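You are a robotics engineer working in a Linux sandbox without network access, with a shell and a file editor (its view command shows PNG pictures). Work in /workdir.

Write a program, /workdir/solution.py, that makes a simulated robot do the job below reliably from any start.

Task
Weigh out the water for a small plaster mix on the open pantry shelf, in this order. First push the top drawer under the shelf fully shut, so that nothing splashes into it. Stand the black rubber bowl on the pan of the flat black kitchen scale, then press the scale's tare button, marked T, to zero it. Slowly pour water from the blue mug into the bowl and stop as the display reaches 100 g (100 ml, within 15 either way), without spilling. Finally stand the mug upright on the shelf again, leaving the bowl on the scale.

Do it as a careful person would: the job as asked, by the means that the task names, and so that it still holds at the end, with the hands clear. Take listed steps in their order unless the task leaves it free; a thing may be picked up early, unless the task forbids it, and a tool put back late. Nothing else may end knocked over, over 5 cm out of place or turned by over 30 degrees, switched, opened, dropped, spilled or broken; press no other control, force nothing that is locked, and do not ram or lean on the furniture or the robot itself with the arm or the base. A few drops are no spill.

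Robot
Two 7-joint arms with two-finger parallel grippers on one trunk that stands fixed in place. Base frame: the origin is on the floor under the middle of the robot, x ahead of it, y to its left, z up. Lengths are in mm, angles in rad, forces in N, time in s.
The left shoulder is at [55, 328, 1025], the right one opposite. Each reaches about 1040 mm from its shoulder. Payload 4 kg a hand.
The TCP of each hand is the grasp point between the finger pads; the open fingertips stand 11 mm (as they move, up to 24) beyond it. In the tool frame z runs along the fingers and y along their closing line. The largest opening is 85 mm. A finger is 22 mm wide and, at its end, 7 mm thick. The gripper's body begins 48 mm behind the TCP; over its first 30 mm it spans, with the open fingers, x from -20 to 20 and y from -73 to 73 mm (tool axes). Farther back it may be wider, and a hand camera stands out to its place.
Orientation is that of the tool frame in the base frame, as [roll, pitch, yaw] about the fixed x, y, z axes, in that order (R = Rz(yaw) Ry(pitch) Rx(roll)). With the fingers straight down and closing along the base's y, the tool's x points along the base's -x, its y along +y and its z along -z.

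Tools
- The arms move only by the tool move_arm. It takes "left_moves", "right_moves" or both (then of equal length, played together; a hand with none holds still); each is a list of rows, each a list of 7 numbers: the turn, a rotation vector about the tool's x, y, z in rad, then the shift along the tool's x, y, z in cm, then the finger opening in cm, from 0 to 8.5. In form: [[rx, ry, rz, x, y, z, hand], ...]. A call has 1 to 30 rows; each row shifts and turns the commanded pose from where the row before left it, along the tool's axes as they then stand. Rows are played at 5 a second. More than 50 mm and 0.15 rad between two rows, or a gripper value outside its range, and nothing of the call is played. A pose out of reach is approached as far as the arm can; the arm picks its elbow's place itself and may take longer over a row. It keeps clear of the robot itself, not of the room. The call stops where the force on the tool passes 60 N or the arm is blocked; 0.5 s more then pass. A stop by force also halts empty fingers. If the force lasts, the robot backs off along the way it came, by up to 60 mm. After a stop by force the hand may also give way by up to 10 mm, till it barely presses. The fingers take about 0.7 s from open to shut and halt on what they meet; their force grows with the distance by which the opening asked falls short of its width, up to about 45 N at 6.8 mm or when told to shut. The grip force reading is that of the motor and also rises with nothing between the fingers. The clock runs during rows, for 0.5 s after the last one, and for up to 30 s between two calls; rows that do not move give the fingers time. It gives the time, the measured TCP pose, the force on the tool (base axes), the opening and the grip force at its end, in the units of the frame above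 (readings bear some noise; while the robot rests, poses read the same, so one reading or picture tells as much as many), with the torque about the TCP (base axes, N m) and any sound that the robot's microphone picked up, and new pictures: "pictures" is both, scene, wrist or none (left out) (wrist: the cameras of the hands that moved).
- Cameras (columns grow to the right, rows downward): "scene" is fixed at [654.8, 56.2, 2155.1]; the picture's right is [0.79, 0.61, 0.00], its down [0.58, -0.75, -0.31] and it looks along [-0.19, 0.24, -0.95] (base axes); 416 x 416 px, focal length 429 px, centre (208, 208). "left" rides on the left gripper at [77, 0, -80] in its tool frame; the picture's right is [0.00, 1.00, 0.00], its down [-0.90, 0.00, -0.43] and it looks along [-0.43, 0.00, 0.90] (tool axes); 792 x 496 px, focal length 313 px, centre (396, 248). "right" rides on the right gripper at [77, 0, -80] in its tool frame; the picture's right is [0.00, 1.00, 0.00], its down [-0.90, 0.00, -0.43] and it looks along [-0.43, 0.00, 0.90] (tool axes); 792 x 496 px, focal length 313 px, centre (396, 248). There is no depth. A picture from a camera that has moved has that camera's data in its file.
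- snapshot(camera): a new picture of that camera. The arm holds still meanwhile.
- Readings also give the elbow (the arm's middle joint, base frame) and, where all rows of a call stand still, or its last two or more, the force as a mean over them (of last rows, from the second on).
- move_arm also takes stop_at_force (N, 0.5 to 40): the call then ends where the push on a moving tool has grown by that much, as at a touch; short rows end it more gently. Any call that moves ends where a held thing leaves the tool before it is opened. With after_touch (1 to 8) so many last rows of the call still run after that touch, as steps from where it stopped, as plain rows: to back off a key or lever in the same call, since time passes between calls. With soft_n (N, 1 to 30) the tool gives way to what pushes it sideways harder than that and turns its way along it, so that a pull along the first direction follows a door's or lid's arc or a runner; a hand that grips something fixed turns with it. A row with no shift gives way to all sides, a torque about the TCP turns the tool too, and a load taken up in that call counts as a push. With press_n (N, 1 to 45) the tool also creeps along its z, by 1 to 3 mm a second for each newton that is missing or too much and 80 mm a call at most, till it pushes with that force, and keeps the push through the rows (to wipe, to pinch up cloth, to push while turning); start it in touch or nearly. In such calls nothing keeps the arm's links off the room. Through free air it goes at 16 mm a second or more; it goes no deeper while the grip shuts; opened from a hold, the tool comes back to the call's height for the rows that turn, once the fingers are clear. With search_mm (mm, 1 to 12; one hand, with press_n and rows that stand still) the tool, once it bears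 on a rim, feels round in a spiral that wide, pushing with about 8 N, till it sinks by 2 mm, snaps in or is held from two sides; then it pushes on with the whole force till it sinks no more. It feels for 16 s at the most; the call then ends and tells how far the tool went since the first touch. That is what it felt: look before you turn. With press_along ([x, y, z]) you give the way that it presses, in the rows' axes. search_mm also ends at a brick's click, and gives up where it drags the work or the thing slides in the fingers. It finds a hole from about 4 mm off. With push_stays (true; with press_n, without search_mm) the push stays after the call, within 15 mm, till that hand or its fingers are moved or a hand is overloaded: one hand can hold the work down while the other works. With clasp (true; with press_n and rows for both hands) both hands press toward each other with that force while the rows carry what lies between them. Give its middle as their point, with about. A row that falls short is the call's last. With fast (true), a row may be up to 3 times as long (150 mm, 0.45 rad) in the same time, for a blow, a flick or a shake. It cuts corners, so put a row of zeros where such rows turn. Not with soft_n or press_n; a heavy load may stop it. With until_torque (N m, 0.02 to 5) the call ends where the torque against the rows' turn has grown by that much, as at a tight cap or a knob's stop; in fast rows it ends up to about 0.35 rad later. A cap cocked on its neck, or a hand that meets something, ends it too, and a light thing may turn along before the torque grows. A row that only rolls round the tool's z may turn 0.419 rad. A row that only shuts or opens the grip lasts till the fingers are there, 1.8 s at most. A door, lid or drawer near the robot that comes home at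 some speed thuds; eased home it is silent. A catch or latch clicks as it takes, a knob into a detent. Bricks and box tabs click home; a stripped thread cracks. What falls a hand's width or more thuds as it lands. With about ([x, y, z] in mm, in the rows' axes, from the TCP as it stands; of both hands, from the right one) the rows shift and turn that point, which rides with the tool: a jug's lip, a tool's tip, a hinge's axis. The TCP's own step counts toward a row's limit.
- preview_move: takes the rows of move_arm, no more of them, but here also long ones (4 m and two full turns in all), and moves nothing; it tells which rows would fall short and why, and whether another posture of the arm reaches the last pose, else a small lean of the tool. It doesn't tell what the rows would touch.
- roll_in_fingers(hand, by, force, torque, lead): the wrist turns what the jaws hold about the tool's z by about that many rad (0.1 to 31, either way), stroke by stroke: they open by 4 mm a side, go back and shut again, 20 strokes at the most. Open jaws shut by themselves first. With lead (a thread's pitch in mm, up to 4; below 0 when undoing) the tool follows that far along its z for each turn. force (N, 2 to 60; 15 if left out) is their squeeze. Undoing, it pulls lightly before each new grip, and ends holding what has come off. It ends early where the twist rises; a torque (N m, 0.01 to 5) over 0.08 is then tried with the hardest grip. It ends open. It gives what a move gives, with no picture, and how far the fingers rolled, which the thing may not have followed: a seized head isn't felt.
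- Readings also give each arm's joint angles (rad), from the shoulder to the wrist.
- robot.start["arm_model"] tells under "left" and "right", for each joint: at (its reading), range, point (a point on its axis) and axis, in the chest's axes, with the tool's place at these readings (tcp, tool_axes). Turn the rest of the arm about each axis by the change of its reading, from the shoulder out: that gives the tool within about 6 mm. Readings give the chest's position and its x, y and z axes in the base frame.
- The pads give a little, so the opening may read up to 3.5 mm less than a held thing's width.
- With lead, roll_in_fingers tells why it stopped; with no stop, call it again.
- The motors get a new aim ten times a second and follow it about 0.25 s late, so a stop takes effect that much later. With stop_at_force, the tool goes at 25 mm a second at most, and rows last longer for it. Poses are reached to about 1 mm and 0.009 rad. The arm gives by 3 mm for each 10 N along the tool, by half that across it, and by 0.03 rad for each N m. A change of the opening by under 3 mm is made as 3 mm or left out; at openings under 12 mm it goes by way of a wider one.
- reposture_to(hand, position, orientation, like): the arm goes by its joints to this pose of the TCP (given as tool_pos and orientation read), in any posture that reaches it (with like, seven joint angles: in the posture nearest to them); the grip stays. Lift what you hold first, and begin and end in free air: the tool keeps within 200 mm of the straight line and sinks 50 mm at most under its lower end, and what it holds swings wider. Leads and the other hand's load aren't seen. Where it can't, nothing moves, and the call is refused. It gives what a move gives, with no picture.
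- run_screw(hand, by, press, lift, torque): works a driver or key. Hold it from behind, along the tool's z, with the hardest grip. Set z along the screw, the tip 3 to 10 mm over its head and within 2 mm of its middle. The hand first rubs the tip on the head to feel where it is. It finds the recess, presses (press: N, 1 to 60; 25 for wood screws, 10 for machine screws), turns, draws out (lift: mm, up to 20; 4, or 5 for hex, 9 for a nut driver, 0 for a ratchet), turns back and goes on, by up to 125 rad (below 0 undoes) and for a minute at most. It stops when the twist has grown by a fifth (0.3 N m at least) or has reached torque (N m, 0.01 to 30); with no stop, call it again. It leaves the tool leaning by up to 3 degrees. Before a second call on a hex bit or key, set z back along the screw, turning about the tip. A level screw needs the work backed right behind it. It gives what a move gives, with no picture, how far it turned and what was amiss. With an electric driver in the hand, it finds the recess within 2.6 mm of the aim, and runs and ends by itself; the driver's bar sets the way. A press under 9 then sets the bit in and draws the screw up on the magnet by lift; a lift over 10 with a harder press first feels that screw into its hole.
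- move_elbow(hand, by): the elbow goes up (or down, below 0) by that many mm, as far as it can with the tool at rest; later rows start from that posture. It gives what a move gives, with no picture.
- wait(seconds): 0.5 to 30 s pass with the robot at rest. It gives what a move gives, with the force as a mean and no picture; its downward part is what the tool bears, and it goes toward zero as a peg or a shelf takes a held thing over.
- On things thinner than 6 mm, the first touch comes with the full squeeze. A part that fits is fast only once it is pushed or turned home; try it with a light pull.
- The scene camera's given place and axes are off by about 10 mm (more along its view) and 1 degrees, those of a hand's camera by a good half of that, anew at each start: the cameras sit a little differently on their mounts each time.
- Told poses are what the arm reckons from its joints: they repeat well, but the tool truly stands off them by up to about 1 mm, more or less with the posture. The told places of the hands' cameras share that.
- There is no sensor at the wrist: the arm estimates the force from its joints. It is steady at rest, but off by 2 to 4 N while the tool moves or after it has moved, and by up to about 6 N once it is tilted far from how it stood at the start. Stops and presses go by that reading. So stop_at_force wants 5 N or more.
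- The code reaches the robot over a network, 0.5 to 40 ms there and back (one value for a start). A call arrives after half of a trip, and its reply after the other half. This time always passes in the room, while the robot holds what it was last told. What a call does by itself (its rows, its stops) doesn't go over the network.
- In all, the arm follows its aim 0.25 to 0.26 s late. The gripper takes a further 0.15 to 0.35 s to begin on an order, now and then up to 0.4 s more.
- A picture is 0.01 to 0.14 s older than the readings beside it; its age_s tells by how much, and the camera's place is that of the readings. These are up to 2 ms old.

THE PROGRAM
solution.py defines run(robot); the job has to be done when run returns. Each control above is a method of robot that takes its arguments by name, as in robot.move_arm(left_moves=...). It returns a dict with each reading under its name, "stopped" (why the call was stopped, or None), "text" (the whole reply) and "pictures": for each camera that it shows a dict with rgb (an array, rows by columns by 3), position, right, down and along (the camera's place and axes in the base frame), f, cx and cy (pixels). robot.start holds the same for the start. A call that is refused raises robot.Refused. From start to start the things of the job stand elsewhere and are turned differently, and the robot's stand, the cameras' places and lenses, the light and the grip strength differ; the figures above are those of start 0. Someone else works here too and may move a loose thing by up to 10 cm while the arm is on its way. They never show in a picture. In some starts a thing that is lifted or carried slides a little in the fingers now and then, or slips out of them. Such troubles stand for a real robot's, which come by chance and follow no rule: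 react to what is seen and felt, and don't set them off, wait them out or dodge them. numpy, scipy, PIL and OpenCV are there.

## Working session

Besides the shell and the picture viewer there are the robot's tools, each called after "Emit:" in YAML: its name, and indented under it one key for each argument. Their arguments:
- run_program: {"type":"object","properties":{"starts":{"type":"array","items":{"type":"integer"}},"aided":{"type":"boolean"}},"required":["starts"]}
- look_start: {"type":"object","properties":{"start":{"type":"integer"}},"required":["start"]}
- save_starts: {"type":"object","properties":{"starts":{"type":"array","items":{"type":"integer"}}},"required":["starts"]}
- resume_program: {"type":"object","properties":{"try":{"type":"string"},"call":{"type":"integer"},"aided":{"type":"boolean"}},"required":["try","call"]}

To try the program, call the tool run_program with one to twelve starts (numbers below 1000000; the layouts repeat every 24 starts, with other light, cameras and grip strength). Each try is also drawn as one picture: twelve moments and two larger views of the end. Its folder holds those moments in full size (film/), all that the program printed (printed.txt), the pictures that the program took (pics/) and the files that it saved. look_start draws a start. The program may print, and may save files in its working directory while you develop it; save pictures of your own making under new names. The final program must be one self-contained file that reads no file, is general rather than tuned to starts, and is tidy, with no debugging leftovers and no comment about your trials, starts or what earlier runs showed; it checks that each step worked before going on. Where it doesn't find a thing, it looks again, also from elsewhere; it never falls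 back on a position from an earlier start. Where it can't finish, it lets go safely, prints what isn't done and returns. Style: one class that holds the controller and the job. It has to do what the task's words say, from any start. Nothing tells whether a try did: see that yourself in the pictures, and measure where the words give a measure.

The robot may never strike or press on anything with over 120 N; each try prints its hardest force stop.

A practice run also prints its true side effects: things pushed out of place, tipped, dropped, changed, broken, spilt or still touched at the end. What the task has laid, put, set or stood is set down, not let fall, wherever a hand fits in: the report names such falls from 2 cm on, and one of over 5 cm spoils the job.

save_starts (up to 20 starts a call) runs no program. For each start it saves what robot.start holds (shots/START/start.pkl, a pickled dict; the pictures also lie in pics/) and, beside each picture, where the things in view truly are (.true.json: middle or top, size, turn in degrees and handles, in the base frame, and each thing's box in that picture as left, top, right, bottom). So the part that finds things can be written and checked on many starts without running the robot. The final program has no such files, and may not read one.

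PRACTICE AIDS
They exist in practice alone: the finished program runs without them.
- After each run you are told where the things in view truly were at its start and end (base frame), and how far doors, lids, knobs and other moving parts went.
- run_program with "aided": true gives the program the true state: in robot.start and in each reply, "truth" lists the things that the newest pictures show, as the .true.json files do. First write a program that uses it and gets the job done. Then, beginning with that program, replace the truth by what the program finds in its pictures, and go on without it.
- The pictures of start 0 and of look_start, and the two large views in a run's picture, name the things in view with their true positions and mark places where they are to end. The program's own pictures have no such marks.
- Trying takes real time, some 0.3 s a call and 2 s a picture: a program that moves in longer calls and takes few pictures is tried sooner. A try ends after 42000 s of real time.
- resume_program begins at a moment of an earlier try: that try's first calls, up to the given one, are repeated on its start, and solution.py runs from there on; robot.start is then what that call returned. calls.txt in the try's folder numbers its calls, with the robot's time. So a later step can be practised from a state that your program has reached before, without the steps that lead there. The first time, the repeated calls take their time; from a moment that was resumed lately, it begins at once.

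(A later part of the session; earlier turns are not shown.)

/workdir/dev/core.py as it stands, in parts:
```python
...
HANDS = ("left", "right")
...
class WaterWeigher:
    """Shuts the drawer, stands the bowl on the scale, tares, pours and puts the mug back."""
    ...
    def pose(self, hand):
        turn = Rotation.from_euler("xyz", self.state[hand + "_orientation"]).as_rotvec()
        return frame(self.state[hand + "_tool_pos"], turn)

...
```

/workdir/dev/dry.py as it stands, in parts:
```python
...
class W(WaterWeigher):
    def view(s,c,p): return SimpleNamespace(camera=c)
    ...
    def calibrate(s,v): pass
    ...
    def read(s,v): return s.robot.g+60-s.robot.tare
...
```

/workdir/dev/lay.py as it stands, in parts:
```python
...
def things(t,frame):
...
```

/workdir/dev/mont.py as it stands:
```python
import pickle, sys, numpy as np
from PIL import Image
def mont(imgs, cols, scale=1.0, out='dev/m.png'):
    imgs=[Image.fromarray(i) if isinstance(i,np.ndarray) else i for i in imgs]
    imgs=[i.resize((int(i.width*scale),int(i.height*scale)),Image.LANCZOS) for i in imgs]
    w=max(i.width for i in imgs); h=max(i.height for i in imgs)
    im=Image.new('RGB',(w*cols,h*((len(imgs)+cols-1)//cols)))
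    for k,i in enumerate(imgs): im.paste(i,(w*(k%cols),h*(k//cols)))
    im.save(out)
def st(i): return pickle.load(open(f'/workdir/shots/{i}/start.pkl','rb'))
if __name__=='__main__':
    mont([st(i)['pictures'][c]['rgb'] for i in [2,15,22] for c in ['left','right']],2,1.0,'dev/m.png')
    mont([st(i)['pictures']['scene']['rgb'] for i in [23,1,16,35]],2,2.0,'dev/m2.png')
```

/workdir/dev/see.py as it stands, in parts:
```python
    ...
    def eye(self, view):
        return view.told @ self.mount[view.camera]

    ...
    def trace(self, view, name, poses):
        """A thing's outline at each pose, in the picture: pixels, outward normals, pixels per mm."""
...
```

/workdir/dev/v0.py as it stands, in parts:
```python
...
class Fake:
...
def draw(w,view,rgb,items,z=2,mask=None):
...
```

```bash
cd /workdir; head -112 runs/012_start3/printed.txt | grep -v "False (0.[012]" | cut -c1-200; echo; head -80 runs/012_start15/printed.txt | grep -v "False (0.[012]" | cut -c1-200; ls runs/012_start3 | head -50 | tr '\n' ' '
```

```text
[    0|  0.0]   v1 scene bay (0.71,) 0.79 [-26.4  -4.4 -17.5   0.3   0.2  -0.3]
[    1|  0.0]   mount left [3.8 5.5 5.7] [ 0.1 -0.   0.2] 0.89
[    1|  0.0]   mount right [  2.3   5.9 -22.8] [ 0.2  0.1 -0.2] 0.68
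[   30| 26.0] == measure_bay
[   30| 26.0] PLAN lookout_ways left 0.6 [ -75.  -373.9  292.1] veer 34 dip 33 []
[   45| 39.0] PLAN lookout_ways right 0.6 [  75.  -373.9  292.1] veer -37 dip 33 []
[   63| 54.7]   v4 left bay (0.77,) 0.76 [ 3.2  5.4  0.   0.   0.  -0.1]
[   63| 54.7]   v5 right bay (0.8,) 0.78 [-11.4   1.1   0.    0.    0.   -0.8]
[   63| 54.7]   v4 rail -357.0
[   63| 54.7]   v5 rail -357.0
[   63| 54.7] == survey
[   64| 54.7]   v6 scene bay (0.7,) 0.79 [-26.4  -4.4 -17.6   0.3   0.2  -0.3]
[   64| 54.7]   v6 rail -357.0
[   64| 54.7]   v6 scene mug True (0.47,) q0.55 [-398.4  -40.5    0. ] err [-4.9  4.7  0. ] -1.8deg
[   65| 54.7]   v6 scene scale True (1.0,) q1.0 [   3.4 -167.4    0. ] err [-0.2  1.8  0. ] -0.2deg
[   65| 54.7]   v6 scene bowl True (1.0,) q0.79 [382.4  -9.    0. ] err [-0.9  2.1  0. ]
[   65| 54.7] == shut_drawer
[   65| 54.7] PLAN drawer_ways right 1.5 [-180.  -244.8  -76.9] veer -46 dip 25 []
[   80| 67.2]   grip right 0.0 24.1
[   98| 75.2]   feel right 12 True [-180.4 -258.2  -77.5] to go 43.4 F [0.4, 0.5, 0.0] []
[  101| 76.3]   feel right 12 True [-180.3 -258.3  -76.7] to go 43.5 F [0.2, 0.7, 0.5] []
[  105| 77.6]   feel right 20 True [-180.4 -258.3  -77.1] to go 43.5 F [-0.9, 0.7, 0.1] []
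[  108| 78.9]   feel right 20 True [-179.4 -258.2  -76.9] to go 43.4 F [-3.1, -0.2, 0.3] []
[  112| 80.4]   feel right 30 True [-179.7 -258.2  -76.8] to go 43.4 F [-4.5, -1.5, 0.9] []
[  117| 82.1]   feel right 40 True [-179.4 -258.2  -76.7] to go 43.4 F [-6.0, -1.9, 1.5] []
[  131| 93.8] == survey
[  131| 93.8]   v7 scene bay (0.82,) 0.77 [-3.5  3.1 -0.3  0.2  0.2 -0.4]
[  132| 93.8]   v7 scene mug True (0.47, 0.47) qNone [-398.4  -40.5    0. ] err [-4.9  4.7  0. ] -1.8deg
[  132| 93.8]   v7 scene scale True (1.0, 1.0) qNone [   3.4 -167.4    0. ] err [-0.2  1.8  0. ] -0.2deg
[  132| 93.8]   v7 scene bowl True (1.0, 1.0) qNone [382.4  -9.    0. ] err [-0.9  2.1  0. ]
[  132| 93.8] == place_bowl
[  133| 93.8] PLAN bowl_ways right 1.9 [325.1  -9.1  56.2] veer -12 dip 50 []
[  144|104.0]   v8 right bowl True (0.83, 0.83) q0.43 [377.3 -14.8   0. ] err [-4.9 -0.2  0. ]
[  144|104.0]   bay 0.29 err [-2.9  7.2  0. ] -0.6deg
[  144|104.0] PLAN bowl_ways right 1.4 [321.8 -29.   56.9] veer -1 dip 59 []
[  149|108.9]   feel right 12 False [320.6 -51.7  95.1] to go 1.0 F [-0.7, 0.1, 0.7] []
[  151|109.9]   v9 right bowl True (0.76, 0.76) q0.42 [383.3 -13.9   0. ] err [1.1 0.6 0. ]
[  151|109.9]   bay 0.14 err [-2.9  7.2  0. ] -0.6deg
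[  155|113.3]   feel right 10 False [327.1 -28.   56.8] to go 0.7 F [0.4, -0.2, -0.5] []
[  157|114.7]   grip right 5.2 27.8
setback: the vessel slipped from the fingers
[  178|128.2] == survey
[  179|128.2]   v10 scene bay (0.78,) 0.74 [-3.5  3.1  0.8  0.1  0.2 -0.4]
[  179|128.2]   v10 scene mug True (0.49, 0.49) qNone [-399.5  -45.     0. ] err [-4.9  4.7  0. ] -1.8deg
[  180|128.2]   v10 scene scale True (1.0, 1.0) qNone [   2.5 -171.4    0. ] err [-0.2  1.8  0. ] -0.2deg
[  180|128.2]   v10 scene bowl True (1.0, -0.35) q0.82 [218.9 -66.7   0. ] err [-0.7  6.4  0. ]
[  180|128.2] == place_bowl
[  180|128.2] PLAN bowl_ways right 1.4 [168.1 -93.2  56.9] veer -1 dip 59 []
[  195|137.3]   v11 right scale True (0.79, 0.79) q0.7 [  -0.2 -174.7    0. ] err [-2.9 -1.4  0. ] 0.0deg
[  195|137.3]   v11 right bowl True (0.83, 0.83) q0.47 [219.6 -72.4   0. ] err [-0.1  0.7  0. ]
[  195|137.3]   bay 0.2 err [-2.9  7.2  0. ] -0.6deg
[  195|137.3] PLAN bowl_ways right 1.2 [168.8 -98.9  56.9] veer -1 dip 59 []
[  200|141.4]   feel right 12 False [ 174.  -121.9   94.8] to go 1.1 F [-0.8, 0.5, 0.5] []
[  203|142.4]   v12 right scale False (0.4, 0.4) qNone  
[  203|142.4]   v12 right bowl True (0.78, 0.78) q0.56 [220.1 -72.3   0. ] err [0.4 0.8 0. ]
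[  203|142.4]   bay 0.01 err [-2.9  7.2  0. ] -0.6deg
[  208|145.8]   feel right 10 False [169.3 -99.1  56.4] to go 0.6 F [0.2, -0.6, -0.4] []
[  210|147.2]   grip right 5.2 28.4
setback: the vessel slipped from the fingers
[  230|160.7] == survey
[  231|160.7]   v13 scene bay (0.83,) 0.79 [-2.2  6.9  0.4  0.2  0.2 -0.5]
[  231|160.7]   v13 scene mug True (0.45, 0.45) qNone [-399.5  -45.     0. ] err [-4.9  4.7  0. ] -1.8deg
[  232|160.7]   v13 scene scale True (1.0, 1.0) qNone [  -0.2 -174.7    0. ] err [-2.9 -1.4  0. ] 0.0deg
[  232|160.7]   v13 scene bowl True (1.0, 0.12) q0.76 [184.6 -79.7   0. ] err [-1.2  6.8  0. ]
[  232|160.7] == place_bowl
[  232|160.7] PLAN bowl_ways right 1.6 [ 237.6 -101.5   56.9] veer -14 dip 59 []
[  247|170.8]   v14 right scale False (0.3, 0.29) qNone  
[  247|170.8]   v14 right bowl True (0.84, 0.84) q0.42 [184.2 -83.4   0. ] err [-1.7  3.1  0. ]
[  247|170.8]   bay 0.14 err [-2.9  7.2  0. ] -0.6deg
[  247|170.8] PLAN bowl_ways right 1.1 [240.9 -75.7  56.9] veer 16 dip 59 []
[  254|176.0]   feel right 12 False [250.3 -96.2  96. ] to go 0.7 F [0.2, -0.1, 0.3] []
[  256|177.1]   v15 right scale False (0.32, 0.32) qNone  
[  256|177.1]   v15 right bowl True (0.78, 0.78) q0.47 [188.6 -86.5   0. ] err [ 2.7 -0.1  0. ]
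[  256|177.1]   bay 0.0 err [-2.9  7.2  0. ] -0.6deg
[  261|180.5]   feel right 10 False [245.4 -78.1  57. ] to go 0.7 F [0.2, 0.2, 0.5] []
[  263|181.6]   grip right 6.6 29.4
[  281|191.8]   feel right 6 True [  56.6 -147.3   75.1] to go 30.2 F [0.6, -0.1, 0.7] []
[  289|198.1]   v17 right scale False (0.63, 0.6) qNone  
[  290|198.1]   v17 right bowl True (0.81, 0.84) q0.4 [  -4.4 -157.1   18. ] err [-4.9  0.2  0. ]
[  290|198.1]   bay 0.0 err [-2.9  7.2  0. ] -0.6deg
[  297|203.7] == survey
[  297|203.7]   v18 scene bay (0.82,) 0.78 [-2.4  7.   0.9  0.1  0.2 -0.6]
[  298|203.7]   v18 scene mug True (0.44, 0.44) qNone [-399.5  -45.     0. ] err [-4.9  4.7  0. ] -1.8deg
[  298|203.7]   v18 scene scale True (0.89, 0.9) qNone [  -0.2 -174.7    0. ] err [-2.9 -1.4  0. ] 0.0deg
[  298|203.7]   v18 scene bowl True (0.75, 0.68) qNone [  -4.4 -157.1   18. ] err [-4.9  0.2  0. ]
[  298|203.7] == tare
[  298|203.7] PLAN tare_ways right 1.1 [  56.3 -261.3   41.3] veer 0 dip 65 []
[  309|212.9]   grip right 0.0 24.1
[  311|213.9]   v19 right scale True (0.69, 0.69) q0.72 [   1.6 -174.9    0. ] err [-1.2 -1.7  0. ] -0.4deg
[  311|213.9]   v19 right bowl False (0.64, 0.59) qNone  
[  311|213.9]   bay 0.0 err [-2.9  7.2  0. ] -0.6deg
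[  311|213.9] PLAN tare_ways right 1.0 [  57.1 -262.2   41.3] veer -15 dip 65 []
[  319|219.5]   feel right 12 False [  56.  -262.9   60.3] to go 1.3 F [0.2, 0.0, 0.6] []
[  321|220.5]   v20 right scale True (0.57, 0.56) q0.52 [   2.1 -175.2    0. ] err [-0.7 -2.   0. ] -0.5deg
[  321|220.5]   v20 right bowl False (0.53, 0.48) qNone  
[  321|220.5]   bay 0.0 err [-2.9  7.2  0. ] -0.6deg
[  327|224.5]   feel right 8 True [  56.4 -263.5   46.5] to go 7.7 F [0.1, 0.0, 3.7] ['heard: click']
[  335|230.0]   v21 right scale True (0.77, 0.77) q0.77 [   1.1 -175.1    0. ] err [-1.6 -1.9  0. ] -0.4deg
[  335|230.0]   v21 right bowl False (0.59, 0.59) qNone  

[    1|  0.0]   v1 scene bay (0.81,) 0.76 [-26.5  14.1 -13.8   0.3   0.2  -0.2]
[    1|  0.0]   mount left [ 2.1 -2.5  6.8] [ 0.4  0.2 -0.6] 0.82
[    1|  0.0]   mount right [-2.7  3.1  0.9] [-0.   0.1  0. ] 0.84
[   31| 27.1] == measure_bay
[   31| 27.1] PLAN lookout_ways left 0.5 [ -75.  -373.9  292.1] veer 12 dip 33 []
[   45| 40.1] PLAN lookout_ways right 0.8 [  75.  -373.9  292.1] veer -40 dip 33 []
[   61| 54.3]   v4 left bay (0.63,) 0.6 [ 0.7 -6.1  0.   0.   0.  -0.1]
[   61| 54.3]   v5 right bay (0.76,) 0.81 [-1.7  0.4  0.   0.   0.  -0. ]
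[   61| 54.3]   v4 rail -349.0
[   61| 54.3]   v5 rail -345.0
[   61| 54.3] == survey
[   62| 54.3]   v6 scene bay (0.72,) 0.69 [-26.4  14.1 -13.8   0.2   0.4  -0.2]
[   62| 54.3]   v6 rail -333.0
[   63| 54.3]   v6 scene mug True (0.54,) q0.58 [-192.   107.7    0. ] err [ 0.2 -1.1  0. ] 0.5deg
[   63| 54.3]   v6 scene scale True (1.0,) q0.92 [ -0.8 102.4   0. ] err [ 0.5 -0.8  0. ] -0.0deg
[   63| 54.3]   v6 scene bowl True (0.99,) q0.89 [221.8 158.7   0. ] err [ 0.5 -2.   0. ]
[   63| 54.3] == shut_drawer
[   63| 54.3] PLAN drawer_ways left 0.9 [  -0.  -244.8  -76.9] veer 18 dip 25 []
[   77| 66.9]   grip left 0.0 31.2
[   93| 73.6]   feel left 12 True [   0.5 -250.4  -75.5] to go 35.7 F [-1.9, -1.6, 0.0] ['heard: click']
[  110| 86.1] == survey
[  110| 86.1]   v7 scene bay (0.78,) 0.7 [-0.3 -2.4 -1.8  0.1  0.1 -0.1]
[  111| 86.1]   v7 scene mug True (0.54, 0.54) qNone [-192.   107.7    0. ] err [ 0.2 -1.1  0. ] 0.5deg
[  111| 86.1]   v7 scene scale True (0.99, 0.99) qNone [ -0.8 102.4   0. ] err [ 0.5 -0.8  0. ] -0.0deg
[  111| 86.1]   v7 scene bowl True (0.99, 0.99) qNone [221.8 158.7   0. ] err [ 0.5 -2.   0. ]
[  111| 86.1] == place_bowl
[  111| 86.1] PLAN bowl_ways right 1.7 [164.8 153.3  56.2] veer -12 dip 50 []
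[  121| 94.1]   v8 right scale False (0.37, 0.4) qNone  
[  121| 94.1]   v8 right bowl True (0.88, 0.88) q0.64 [218.9 155.3   0. ] err [-3.7 -1.9  0. ]
[  121| 94.1]   bay 0.31 err [-1.9  0.5  0. ] -0.1deg
[  121| 94.1] PLAN bowl_ways right 1.5 [273.2 137.3  56.9] veer 1 dip 59 []
[  127| 99.3]   feel right 12 False [272.4 114.1  96.2] to go 0.7 F [-0.3, 0.9, -1.1] []
[  129|100.3]   v9 right bowl True (0.81, 0.78) q0.47 [223.1 157.4   0. ] err [0.6 0.2 0. ]
[  129|100.3]   bay 0.18 err [-1.9  0.5  0. ] -0.1deg
[  133|103.9]   feel right 10 False [278.3 139.5  57.3] to go 0.8 F [-0.3, -0.2, 0.1] []
[  135|105.2]   grip right 6.2 40.7
[  155|115.9]   feel right 6 True [ 58.3 115.9  76.3] to go 31.4 F [-1.6, -1.1, 1.1] []
[  164|122.2]   v11 right mug True (0.72, 0.75) q0.59 [-195.9  102.8    0. ] err [-5.  -2.2  0. ] 4.9deg
[  164|122.2]   v11 right scale True (0.65, 0.65) q0.68 [-1.5 97.8  0. ] err [-1.4 -1.8  0. ] 0.2deg
[  164|122.2]   v11 right bowl True (0.9, 0.9) q0.55 [ -1.3 119.   18. ] err [-2.7 -1.8  0. ]
[  164|122.2]   bay 0.27 err [-1.9  0.3  0. ] -0.1deg
[  168|126.9] == survey
[  169|126.9]   v12 scene bay (0.81,) 0.75 [-0.8 -2.9 -1.7  0.1 -0.  -0.1]
[  170|126.9]   v12 scene mug True (0.57, 0.57) qNone [-195.9  102.8    0. ] err [-5.  -2.2  0. ] 4.9deg
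[  170|126.9]   v12 scene scale True (0.83, 0.83) qNone [-1.5 97.8  0. ] err [-1.4 -1.8  0. ] 0.2deg
[  170|126.9]   v12 scene bowl True (0.81, 0.69) qNone [ -1.3 119.   18. ] err [-2.7 -1.8  0. ]
[  170|126.9] == tare
[  170|126.9] PLAN tare_ways right 0.9 [55.6  6.7 40.7] veer 0 dip 55 []
[  177|133.6]   grip right 0.0 33.1
[  180|134.6]   v13 right mug True (0.65, 0.65) q0.42 [-195.4  103.6    0. ] err [-4.5 -1.4  0. ] 5.0deg
[  180|134.6]   v13 right scale True (0.68, 0.68) q0.7 [-1.2 98.1  0. ] err [-1.2 -1.5  0. ] 0.1deg
[  180|134.6]   v13 right bowl True (0.77, 0.82) q0.31 [ -2.7 117.8  18. ] err [-4.1 -3.   0. ]
[  180|134.6]   bay 0.11 err [-1.9  0.3  0. ] -0.1deg
[  180|134.6] PLAN tare_ways right 0.8 [55.7  6.9 40.7] veer 0 dip 55 []
[  187|140.0]   feel right 12 False [55.8  6.6 59.6] to go 0.3 F [1.9, -0.8, -1.2] []
[  189|141.0]   v14 right scale True (0.6, 0.61) q0.63 [-0.8 97.5  0. ] err [-0.8 -2.1  0. ] 0.1deg
[  189|141.0]   v14 right bowl False (0.56, 0.55) qNone  
[  189|141.0]   bay 0.0 err [-1.9  0.3  0. ] -0.1deg
[  195|145.2]   feel right 8 True [56.3  5.9 45. ] to go 6.7 F [0.9, -1.0, 1.6] ['heard: click']
[  203|150.6]   v15 right mug False (0.61, 0.61) qNone  
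[  203|150.6]   v15 right scale True (0.76, 0.75) q0.77 [-1.1 98.   0. ] err [-1.1 -1.6  0. ] 0.1deg
[  203|150.6]   v15 right bowl True (0.8, 0.83) q0.31 [  1.3 115.   18. ] err [-0.1 -5.8  0. ]
[  203|150.6]   bay 0.1 err [-1.9  0.3  0. ] -0.1deg
[  203|150.6]   v15 READ 0 (0.96,) 
[  209|155.9] == survey
[  210|155.9]   v16 scene bay (0.81,) 0.73 [-2.2  1.2 -2.4  0.1  0.  -0.1]
[  210|155.9]   v16 scene mug True (0.57, 0.56) qNone [-195.4  103.6    0. ] err [-4.5 -1.4  0. ] 5.0deg
[  211|155.9]   v16 scene scale True (0.87, 0.87) qNone [-1.1 98.   0. ] err [-1.1 -1.6  0. ] 0.1deg
[  211|155.9]   v16 scene bowl True (0.81, 0.69) qNone [  1.3 115.   18. ] err [-0.1 -5.8  0. ]
[  211|155.9] == pour
[  211|155.9] PLAN pour_ways right 11.1 [-195.4  103.6   70. ] veer -24 dip 40 [50, -27]
[  224|166.5]   v17 right mug True (0.76, 0.76) q0.79 [-191.4  102.7    0. ] err [-1.  -2.4  0. ] 2.4deg
[  224|166.5]   v17 right bowl False (0.6, 0.6) qNone  
[  224|166.5]   bay 0.3 err [-2.3  0.5  0. ] -0.0deg
calls.txt film film.png pics printed.txt solution.py view001.pkl view002.pkl view003.pkl view004.pkl view005.pkl view006.pkl view007.pkl view008.pkl view009.pkl view010.pkl view011.pkl view012.pkl view013.pkl view014.pkl view015.pkl view016.pkl view017.pkl view018.pkl view019.pkl view020.pkl view021.pkl view022.pkl view023.pkl view024.pkl view025.pkl view026.pkl view027.pkl view028.pkl view029.pkl view030.pkl view031.pkl 
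```

```bash
cd /workdir; cat > dev/vv.py <<'E'
exec(open('/workdir/dev/v0.py').read())
import glob
from PIL import Image, ImageDraw
class F2:
    def __init__(s,d): s.start=dict(d['state']); s.start['arm_model']=d['model']
def load(run,n):
    f=sorted(glob.glob(f'/workdir/runs/{run}*'))[-1]+f'/view{n:03d}.pkl'; return loadf(f)
def loadf(f):
    d=pickle.load(open(f,'rb')); p=d['picture']; p['rgb']=cv2.imdecode(p['rgb'],1)
    w=WaterWeigher(F2(d)); w.things=dict(d['things']); w.mount=dict(d['mount']); w.rail=d['rail']; w.wall_doubt=0
    if d['load']: w.load=SimpleNamespace(**d['load'])
    v=w.view(d['camera'],p); v.rgb=p['rgb']; v.T=lay.things(d['truth'],frame); v.truth=d['truth']; v.f_=f
    return w,v
def bright(rgb,g=0.55): return (255*(rgb/255.)**g).astype(np.uint8)
def label(im,t):
    im=Image.fromarray(im); ImageDraw.Draw(im).text((4,4),t,fill=(255,255,0)); return im
if __name__=='__main__' and len(sys.argv)>3 and sys.argv[0].endswith('vv.py'):
    ims=[]; cols=int(sys.argv[1]); sc=float(sys.argv[2]); mask=None
    for a in sys.argv[3:]:
        if a[0]=='-': mask=a[1:]; continue
        run,ns=a.split(':')
        for n in ns.split(','):
            w,v=load(run,int(n))
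            ims.append(label(draw(w,v,bright(v.rgb,.7),[(k,p) for k,p in v.T.items() if k!='bay'] if mask else [],1,mask),f'{run}:{n}'))
    mont(ims,cols,sc,'/workdir/dev/m.png')
E
python3 dev/vv.py 2 1 -scale 012_start0:11,13,15,16 012_start3:19,20
```

```text
(no output)
```

View /workdir/dev/m.png

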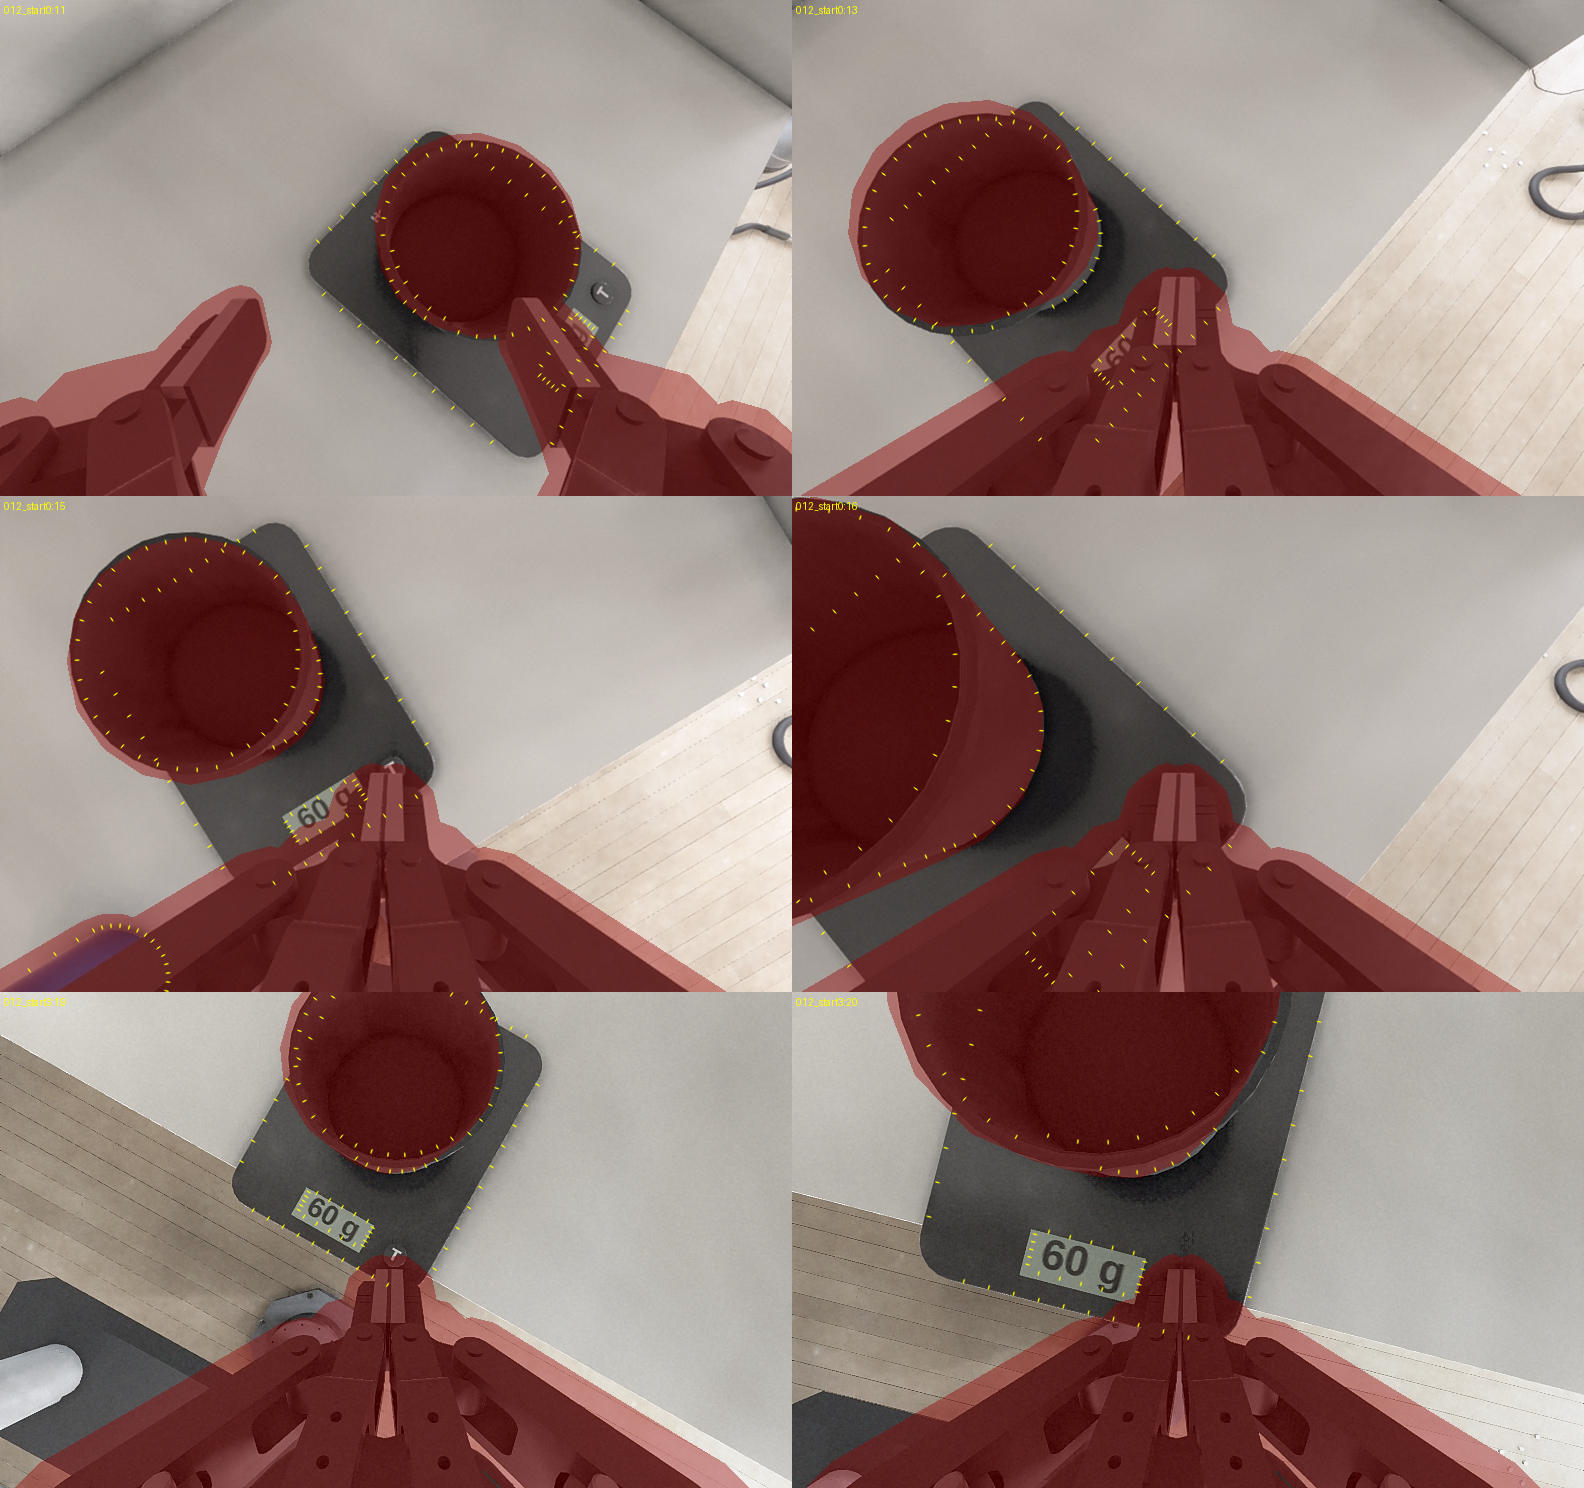

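```bash
cd /workdir; python3 - <<'E'
import sys; sys.argv=['x']
exec(open('dev/vv.py').read())
ims=[]
for run,n in [('012_start0',12),('012_start3',18),('012_start15',12),('012_start0',11),('012_start0',13),('012_start0',20),('012_start3',17),('012_start3',25),('012_start15',11),('012_start15',19),('012_start0',9),('012_start3',9)]:
    w,v=load(run,n); m,_,s,_=w.trace(v,'bowl',v.T['bowl'][None]); c=np.nanmean(m[0],0); r=np.nanmax(np.abs(m[0]-c))*1.4
    z=400/(2*r); M=np.float32([[z,0,200-c[0]*z],[0,z,200-c[1]*z]])
    im=cv2.warpAffine(bright(v.rgb,.5),M,(400,400),flags=cv2.INTER_CUBIC); im=np.clip((im.astype(float)-40)*1.7,0,255).astype(np.uint8)
    for p in m[0]:
        if np.isfinite(p).all(): cv2.circle(im,tuple(np.int32((p*z+M[:,2])*16)),16,(255,255,0),-1,cv2.LINE_AA,4)
    ims.append(label(im,f'{run}:{n}'))
mont(ims,4,1,'dev/m.png')
E
```

```text
(no output)
```

View /workdir/dev/m.png

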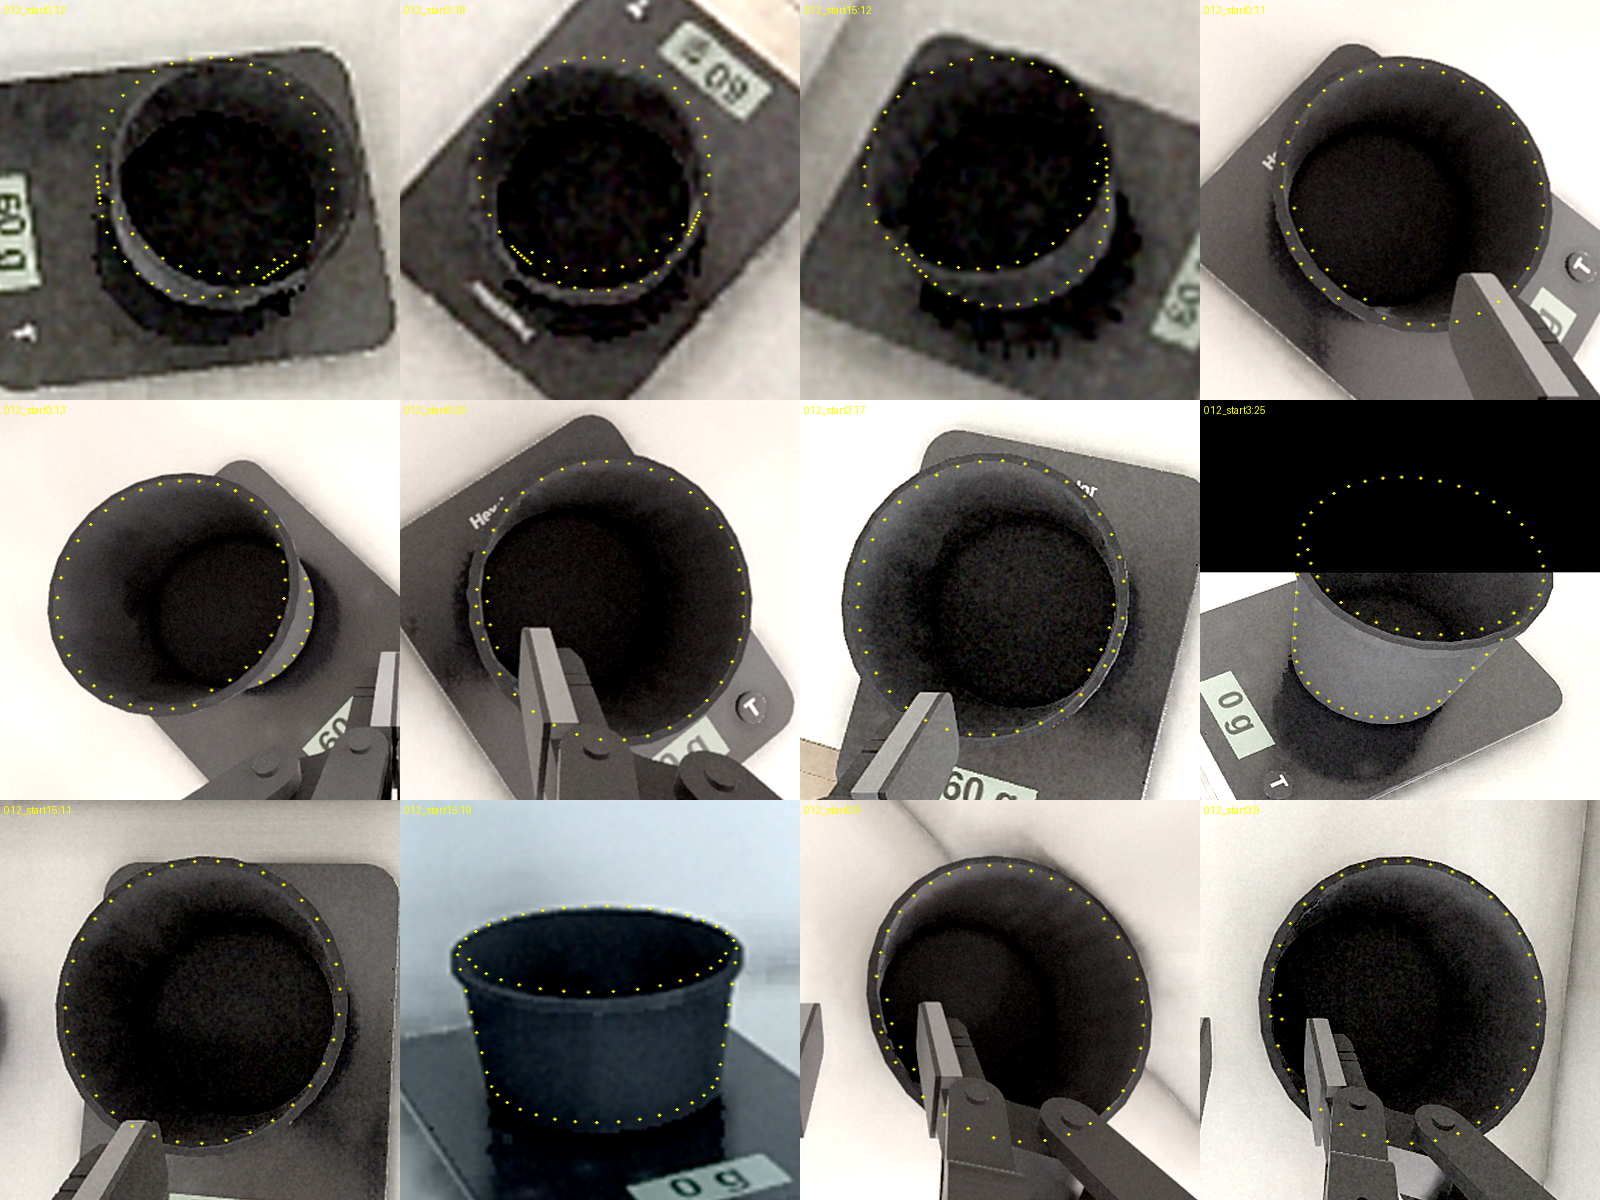

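```bash
cd /workdir; cat > dev/c1.py <<'E'
import sys; a=sys.argv[1:]; sys.argv=['x']
exec(open('dev/vv.py').read())
ims=[]
for i in range(40):
    w=WaterWeigher(Fake(i)); out=f'{i}'
    for h in HANDS:
        pic=w.state['pictures'][h]; v=w.view(h,pic); w.calibrate(v); e=err(np.eye(4),w.mount[h]); out+=f' {e}'
        if np.abs(e[:3]).max()>12 or not e.any(): ims.append(label(draw(w,v,bright(pic['rgb']),[('pads',w.pose(h))],1),f'{i} {h} {e}'))
    print(out)
mont(ims[:6],2,1,'dev/m.png')
E
python3 dev/c1.py; grep -n "" runs/012_start3/calls.txt | sed -n 60,100p | tr '\n' ';'
```

```text
0 [ 3.8  5.9  6.9  0.1 -0.1 -0.1] [-3.   2.9  4.7  0.4  0.4  0.2]
1 [ 5.5  3.5 -2.3 -0.2  0.3  0.4] [ 5.7  2.9 -3.3  0.2  0.5 -0.3]
2 [-5.7 -2.3 -1.3  0.2 -0.5  0. ] [ 1.   3.2 -3.8  0.2 -0.2  0.2]
3 [ 3.8  5.5  5.7  0.1 -0.   0.2] [  2.3   5.9 -22.8   0.2   0.1  -0.2]
4 [-0.2  1.   4.5  0.1  0.1  0.5] [-2.5  4.8 -2.2  0.4  0.2  0.3]
5 [-0.8  1.4 -7.4 -0.   0.1  0.4] [-2.4  3.6  0.3 -0.   0.2  0.2]
6 [ 0.1 -8.5  9.1  0.2 -0.1  0.2] [ 1.4  3.5  4.6  0.3  0.  -0.2]
7 [-0.8  0.2 10.8  0.2  0.  -0. ] [-1.2  1.  -5.4 -0.  -0.1 -0. ]
8 [ 5.  -3.8 -8.5  0.2  0.1 -0. ] [ 2.2 -1.4  4.   0.2  0.3 -0. ]
9 [ 2.8  2.6  5.8  0.3 -0.4 -0.5] [-1.7 -9.4 -4.5  0.1  0.5  0.3]
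10 [-2.   2.6  3.7  0.5  0.1  0.7] [ 0.1  2.1 -2.7 -0.   0.   0.2]
11 [ 2.2  2.9 -6.2 -0.1 -0.3 -0.1] [-2.   4.6 12.2 -0.  -0.  -0.1]
12 [-3.3  0.5 -8.   0.1 -0.   0.1] [4.8 6.1 9.  0.4 0.3 0.6]
13 [ 0.2 -0.9  6.2  0.1  0.   0.2] [-2.1 -3.6  2.9  0.2  0.2 -0.3]
14 [-3.6  2.7  4.1  0.1 -0.4 -0.1] [ 2.8  1.  -2.5 -0.1 -0.  -0.4]
15 [ 2.1 -2.5  6.8  0.4  0.2 -0.6] [-2.7  3.1  0.9 -0.   0.1  0. ]
16 [ 1.  -4.7  0.8  0.3  0.2  0.1] [ 3.4  7.1 -2.1  0.2  0.3  0.3]
17 [ 0.9 -5.4  8.3  0.4  0.1 -0. ] [-3.4  6.4 -6.9  0.2 -0.3 -0.4]
18 [ 4.  -2.8  2.9  0.1  0.3 -0.3] [-2.8 -3.5 11.4  0.2  0.3  0. ]
19 [-1.5  1.7  2.2  0.1 -0.1  0.5] [  3.   -3.  -10.    0.1   0.4   0.3]
20 [-1.4 -0.5 -2.6  0.1 -0.1  0.4] [-1.1  2.6 -5.9  0.3  0.4  0.1]
21 [ -0.4  -1.9 -13.7   0.4  -0.2  -0.1] [-1.9  0.7 -1.3  0.  -0.3 -0.2]
22 [ 1.3 10.7  6.8  0.3 -0.7 -0.1] [-1.3  1.5 -0.   0.2 -0.5 -0.4]
23 [-0.1 -2.2  1.6  0.2 -0.2 -0.2] [-1.6  1.8  1.7  0.1 -0.   0.1]
24 [ 3.8 -3.7 -5.5  0.1  0.4  0.3] [-0.2  3.9 -0.9  0.1 -0.1 -0.1]
25 [ 0.8 -2.2 -1.   0.2  0.2  0.3] [  0.9  -2.1 -12.1   0.    0.2   0.3]
26 [11.2  4.   4.1  0.2 -0.2 -0.4] [-4.5 -1.2  1.5 -0.  -0.2 -0.3]
27 [ 2.1 -3.6 -4.8  0.2  0.2  0.4] [ 4.8  2.7  4.5 -0.1  0.1  0.1]
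28 [-2.6  8.2 -0.5  0.5 -0.3  0. ] [ 0.5 -0.4 12.7  0.2  0.3 -0.1]
29 [-0.1 -0.6  2.7  0.2  0.2  0.1] [ 4.2 -4.4 -1.   0.1  0.3  0.3]
30 [ 2.3  0.2  0.3  0.3 -0.3 -0.3] [-1.7 -2.4 -5.4  0.  -0.3 -0.2]
31 [-0.4  1.  -5.5  0.3 -0.4 -0.1] [-6.4 -4.1  6.4 -0.1 -0.   0. ]
32 [ 2.2  9.1  3.9  0.1  0.  -0.3] [-5.9 -1.4  7.2  0.   0.1  0.3]
33 [-6.4 -1.8  2.   0.1 -0.2  0.4] [-4.6  6.  -2.5  0.4 -0.5  0.2]
34 [-0.9 -5.6  7.8  0.2  0.1 -0.2] [ 7.3 -0.6  8.3  0.4 -0.3 -0.1]
35 [  2.8  -0.3 -10.9   0.3  -0.   -0.2] [ 2.7 -2.7  2.3 -0.   0.  -0.2]
36 [-3.2  0.2  5.3  0.1  0.7  0.5] [ 4.5 -3.   4.3  0.1  0.5  0. ]
37 [-6.3  3.6  5.6  0.2  0.1  0.2] [ 2.8 -4.9  1.8 -0.2  0.3 -0.6]
38 [-2.6  5.4 -3.  -0.1 -0.3  0.2] [ 4.8  2.4 -5.2  0.2  0.  -0.1]
39 [-1.2 -5.5  9.9  0.1  0.2  0.8] [-4.9  6.3 -2.7  0.1  0.2  0.8]
60:60 109.9 s wait;61:61 109.9 s snapshot;62:62 111.0 s move_arm;63:63 113.3 s move_arm;64:64 114.7 s move_arm;65:65 116.8 s move_arm;66:66 120.8 s move_arm;67:67 122.4 s move_arm;68:68 123.9 s move_arm;69:69 126.5 s reposture_to;70:70 128.2 s reposture_to;71:71 128.2 s snapshot;72:72 132.0 s reposture_to;73:73 134.1 s reposture_to;74:74 134.8 s move_arm;75:75 136.3 s move_arm;76:76 137.3 s wait;77:77 137.3 s snapshot;78:78 138.6 s move_arm;79:79 141.4 s move_arm;80:80 142.4 s wait;81:81 142.4 s snapshot;82:82 143.5 s move_arm;83:83 145.8 s move_arm;84:84 147.2 s move_arm;85:85 149.3 s move_arm;86:86 151.2 s move_arm;87:87 152.7 s move_arm;88:88 154.4 s move_arm;89:89 157.7 s reposture_to;90:90 160.7 s reposture_to;91:91 160.7 s snapshot;92:92 165.0 s reposture_to;93:93 167.8 s reposture_to;94:94 168.5 s move_arm;95:95 169.8 s move_arm;96:96 170.8 s wait;97:97 170.8 s snapshot;98:98 173.2 s move_arm;99:99 176.0 s move_arm;100:100 177.1 s wait;
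```

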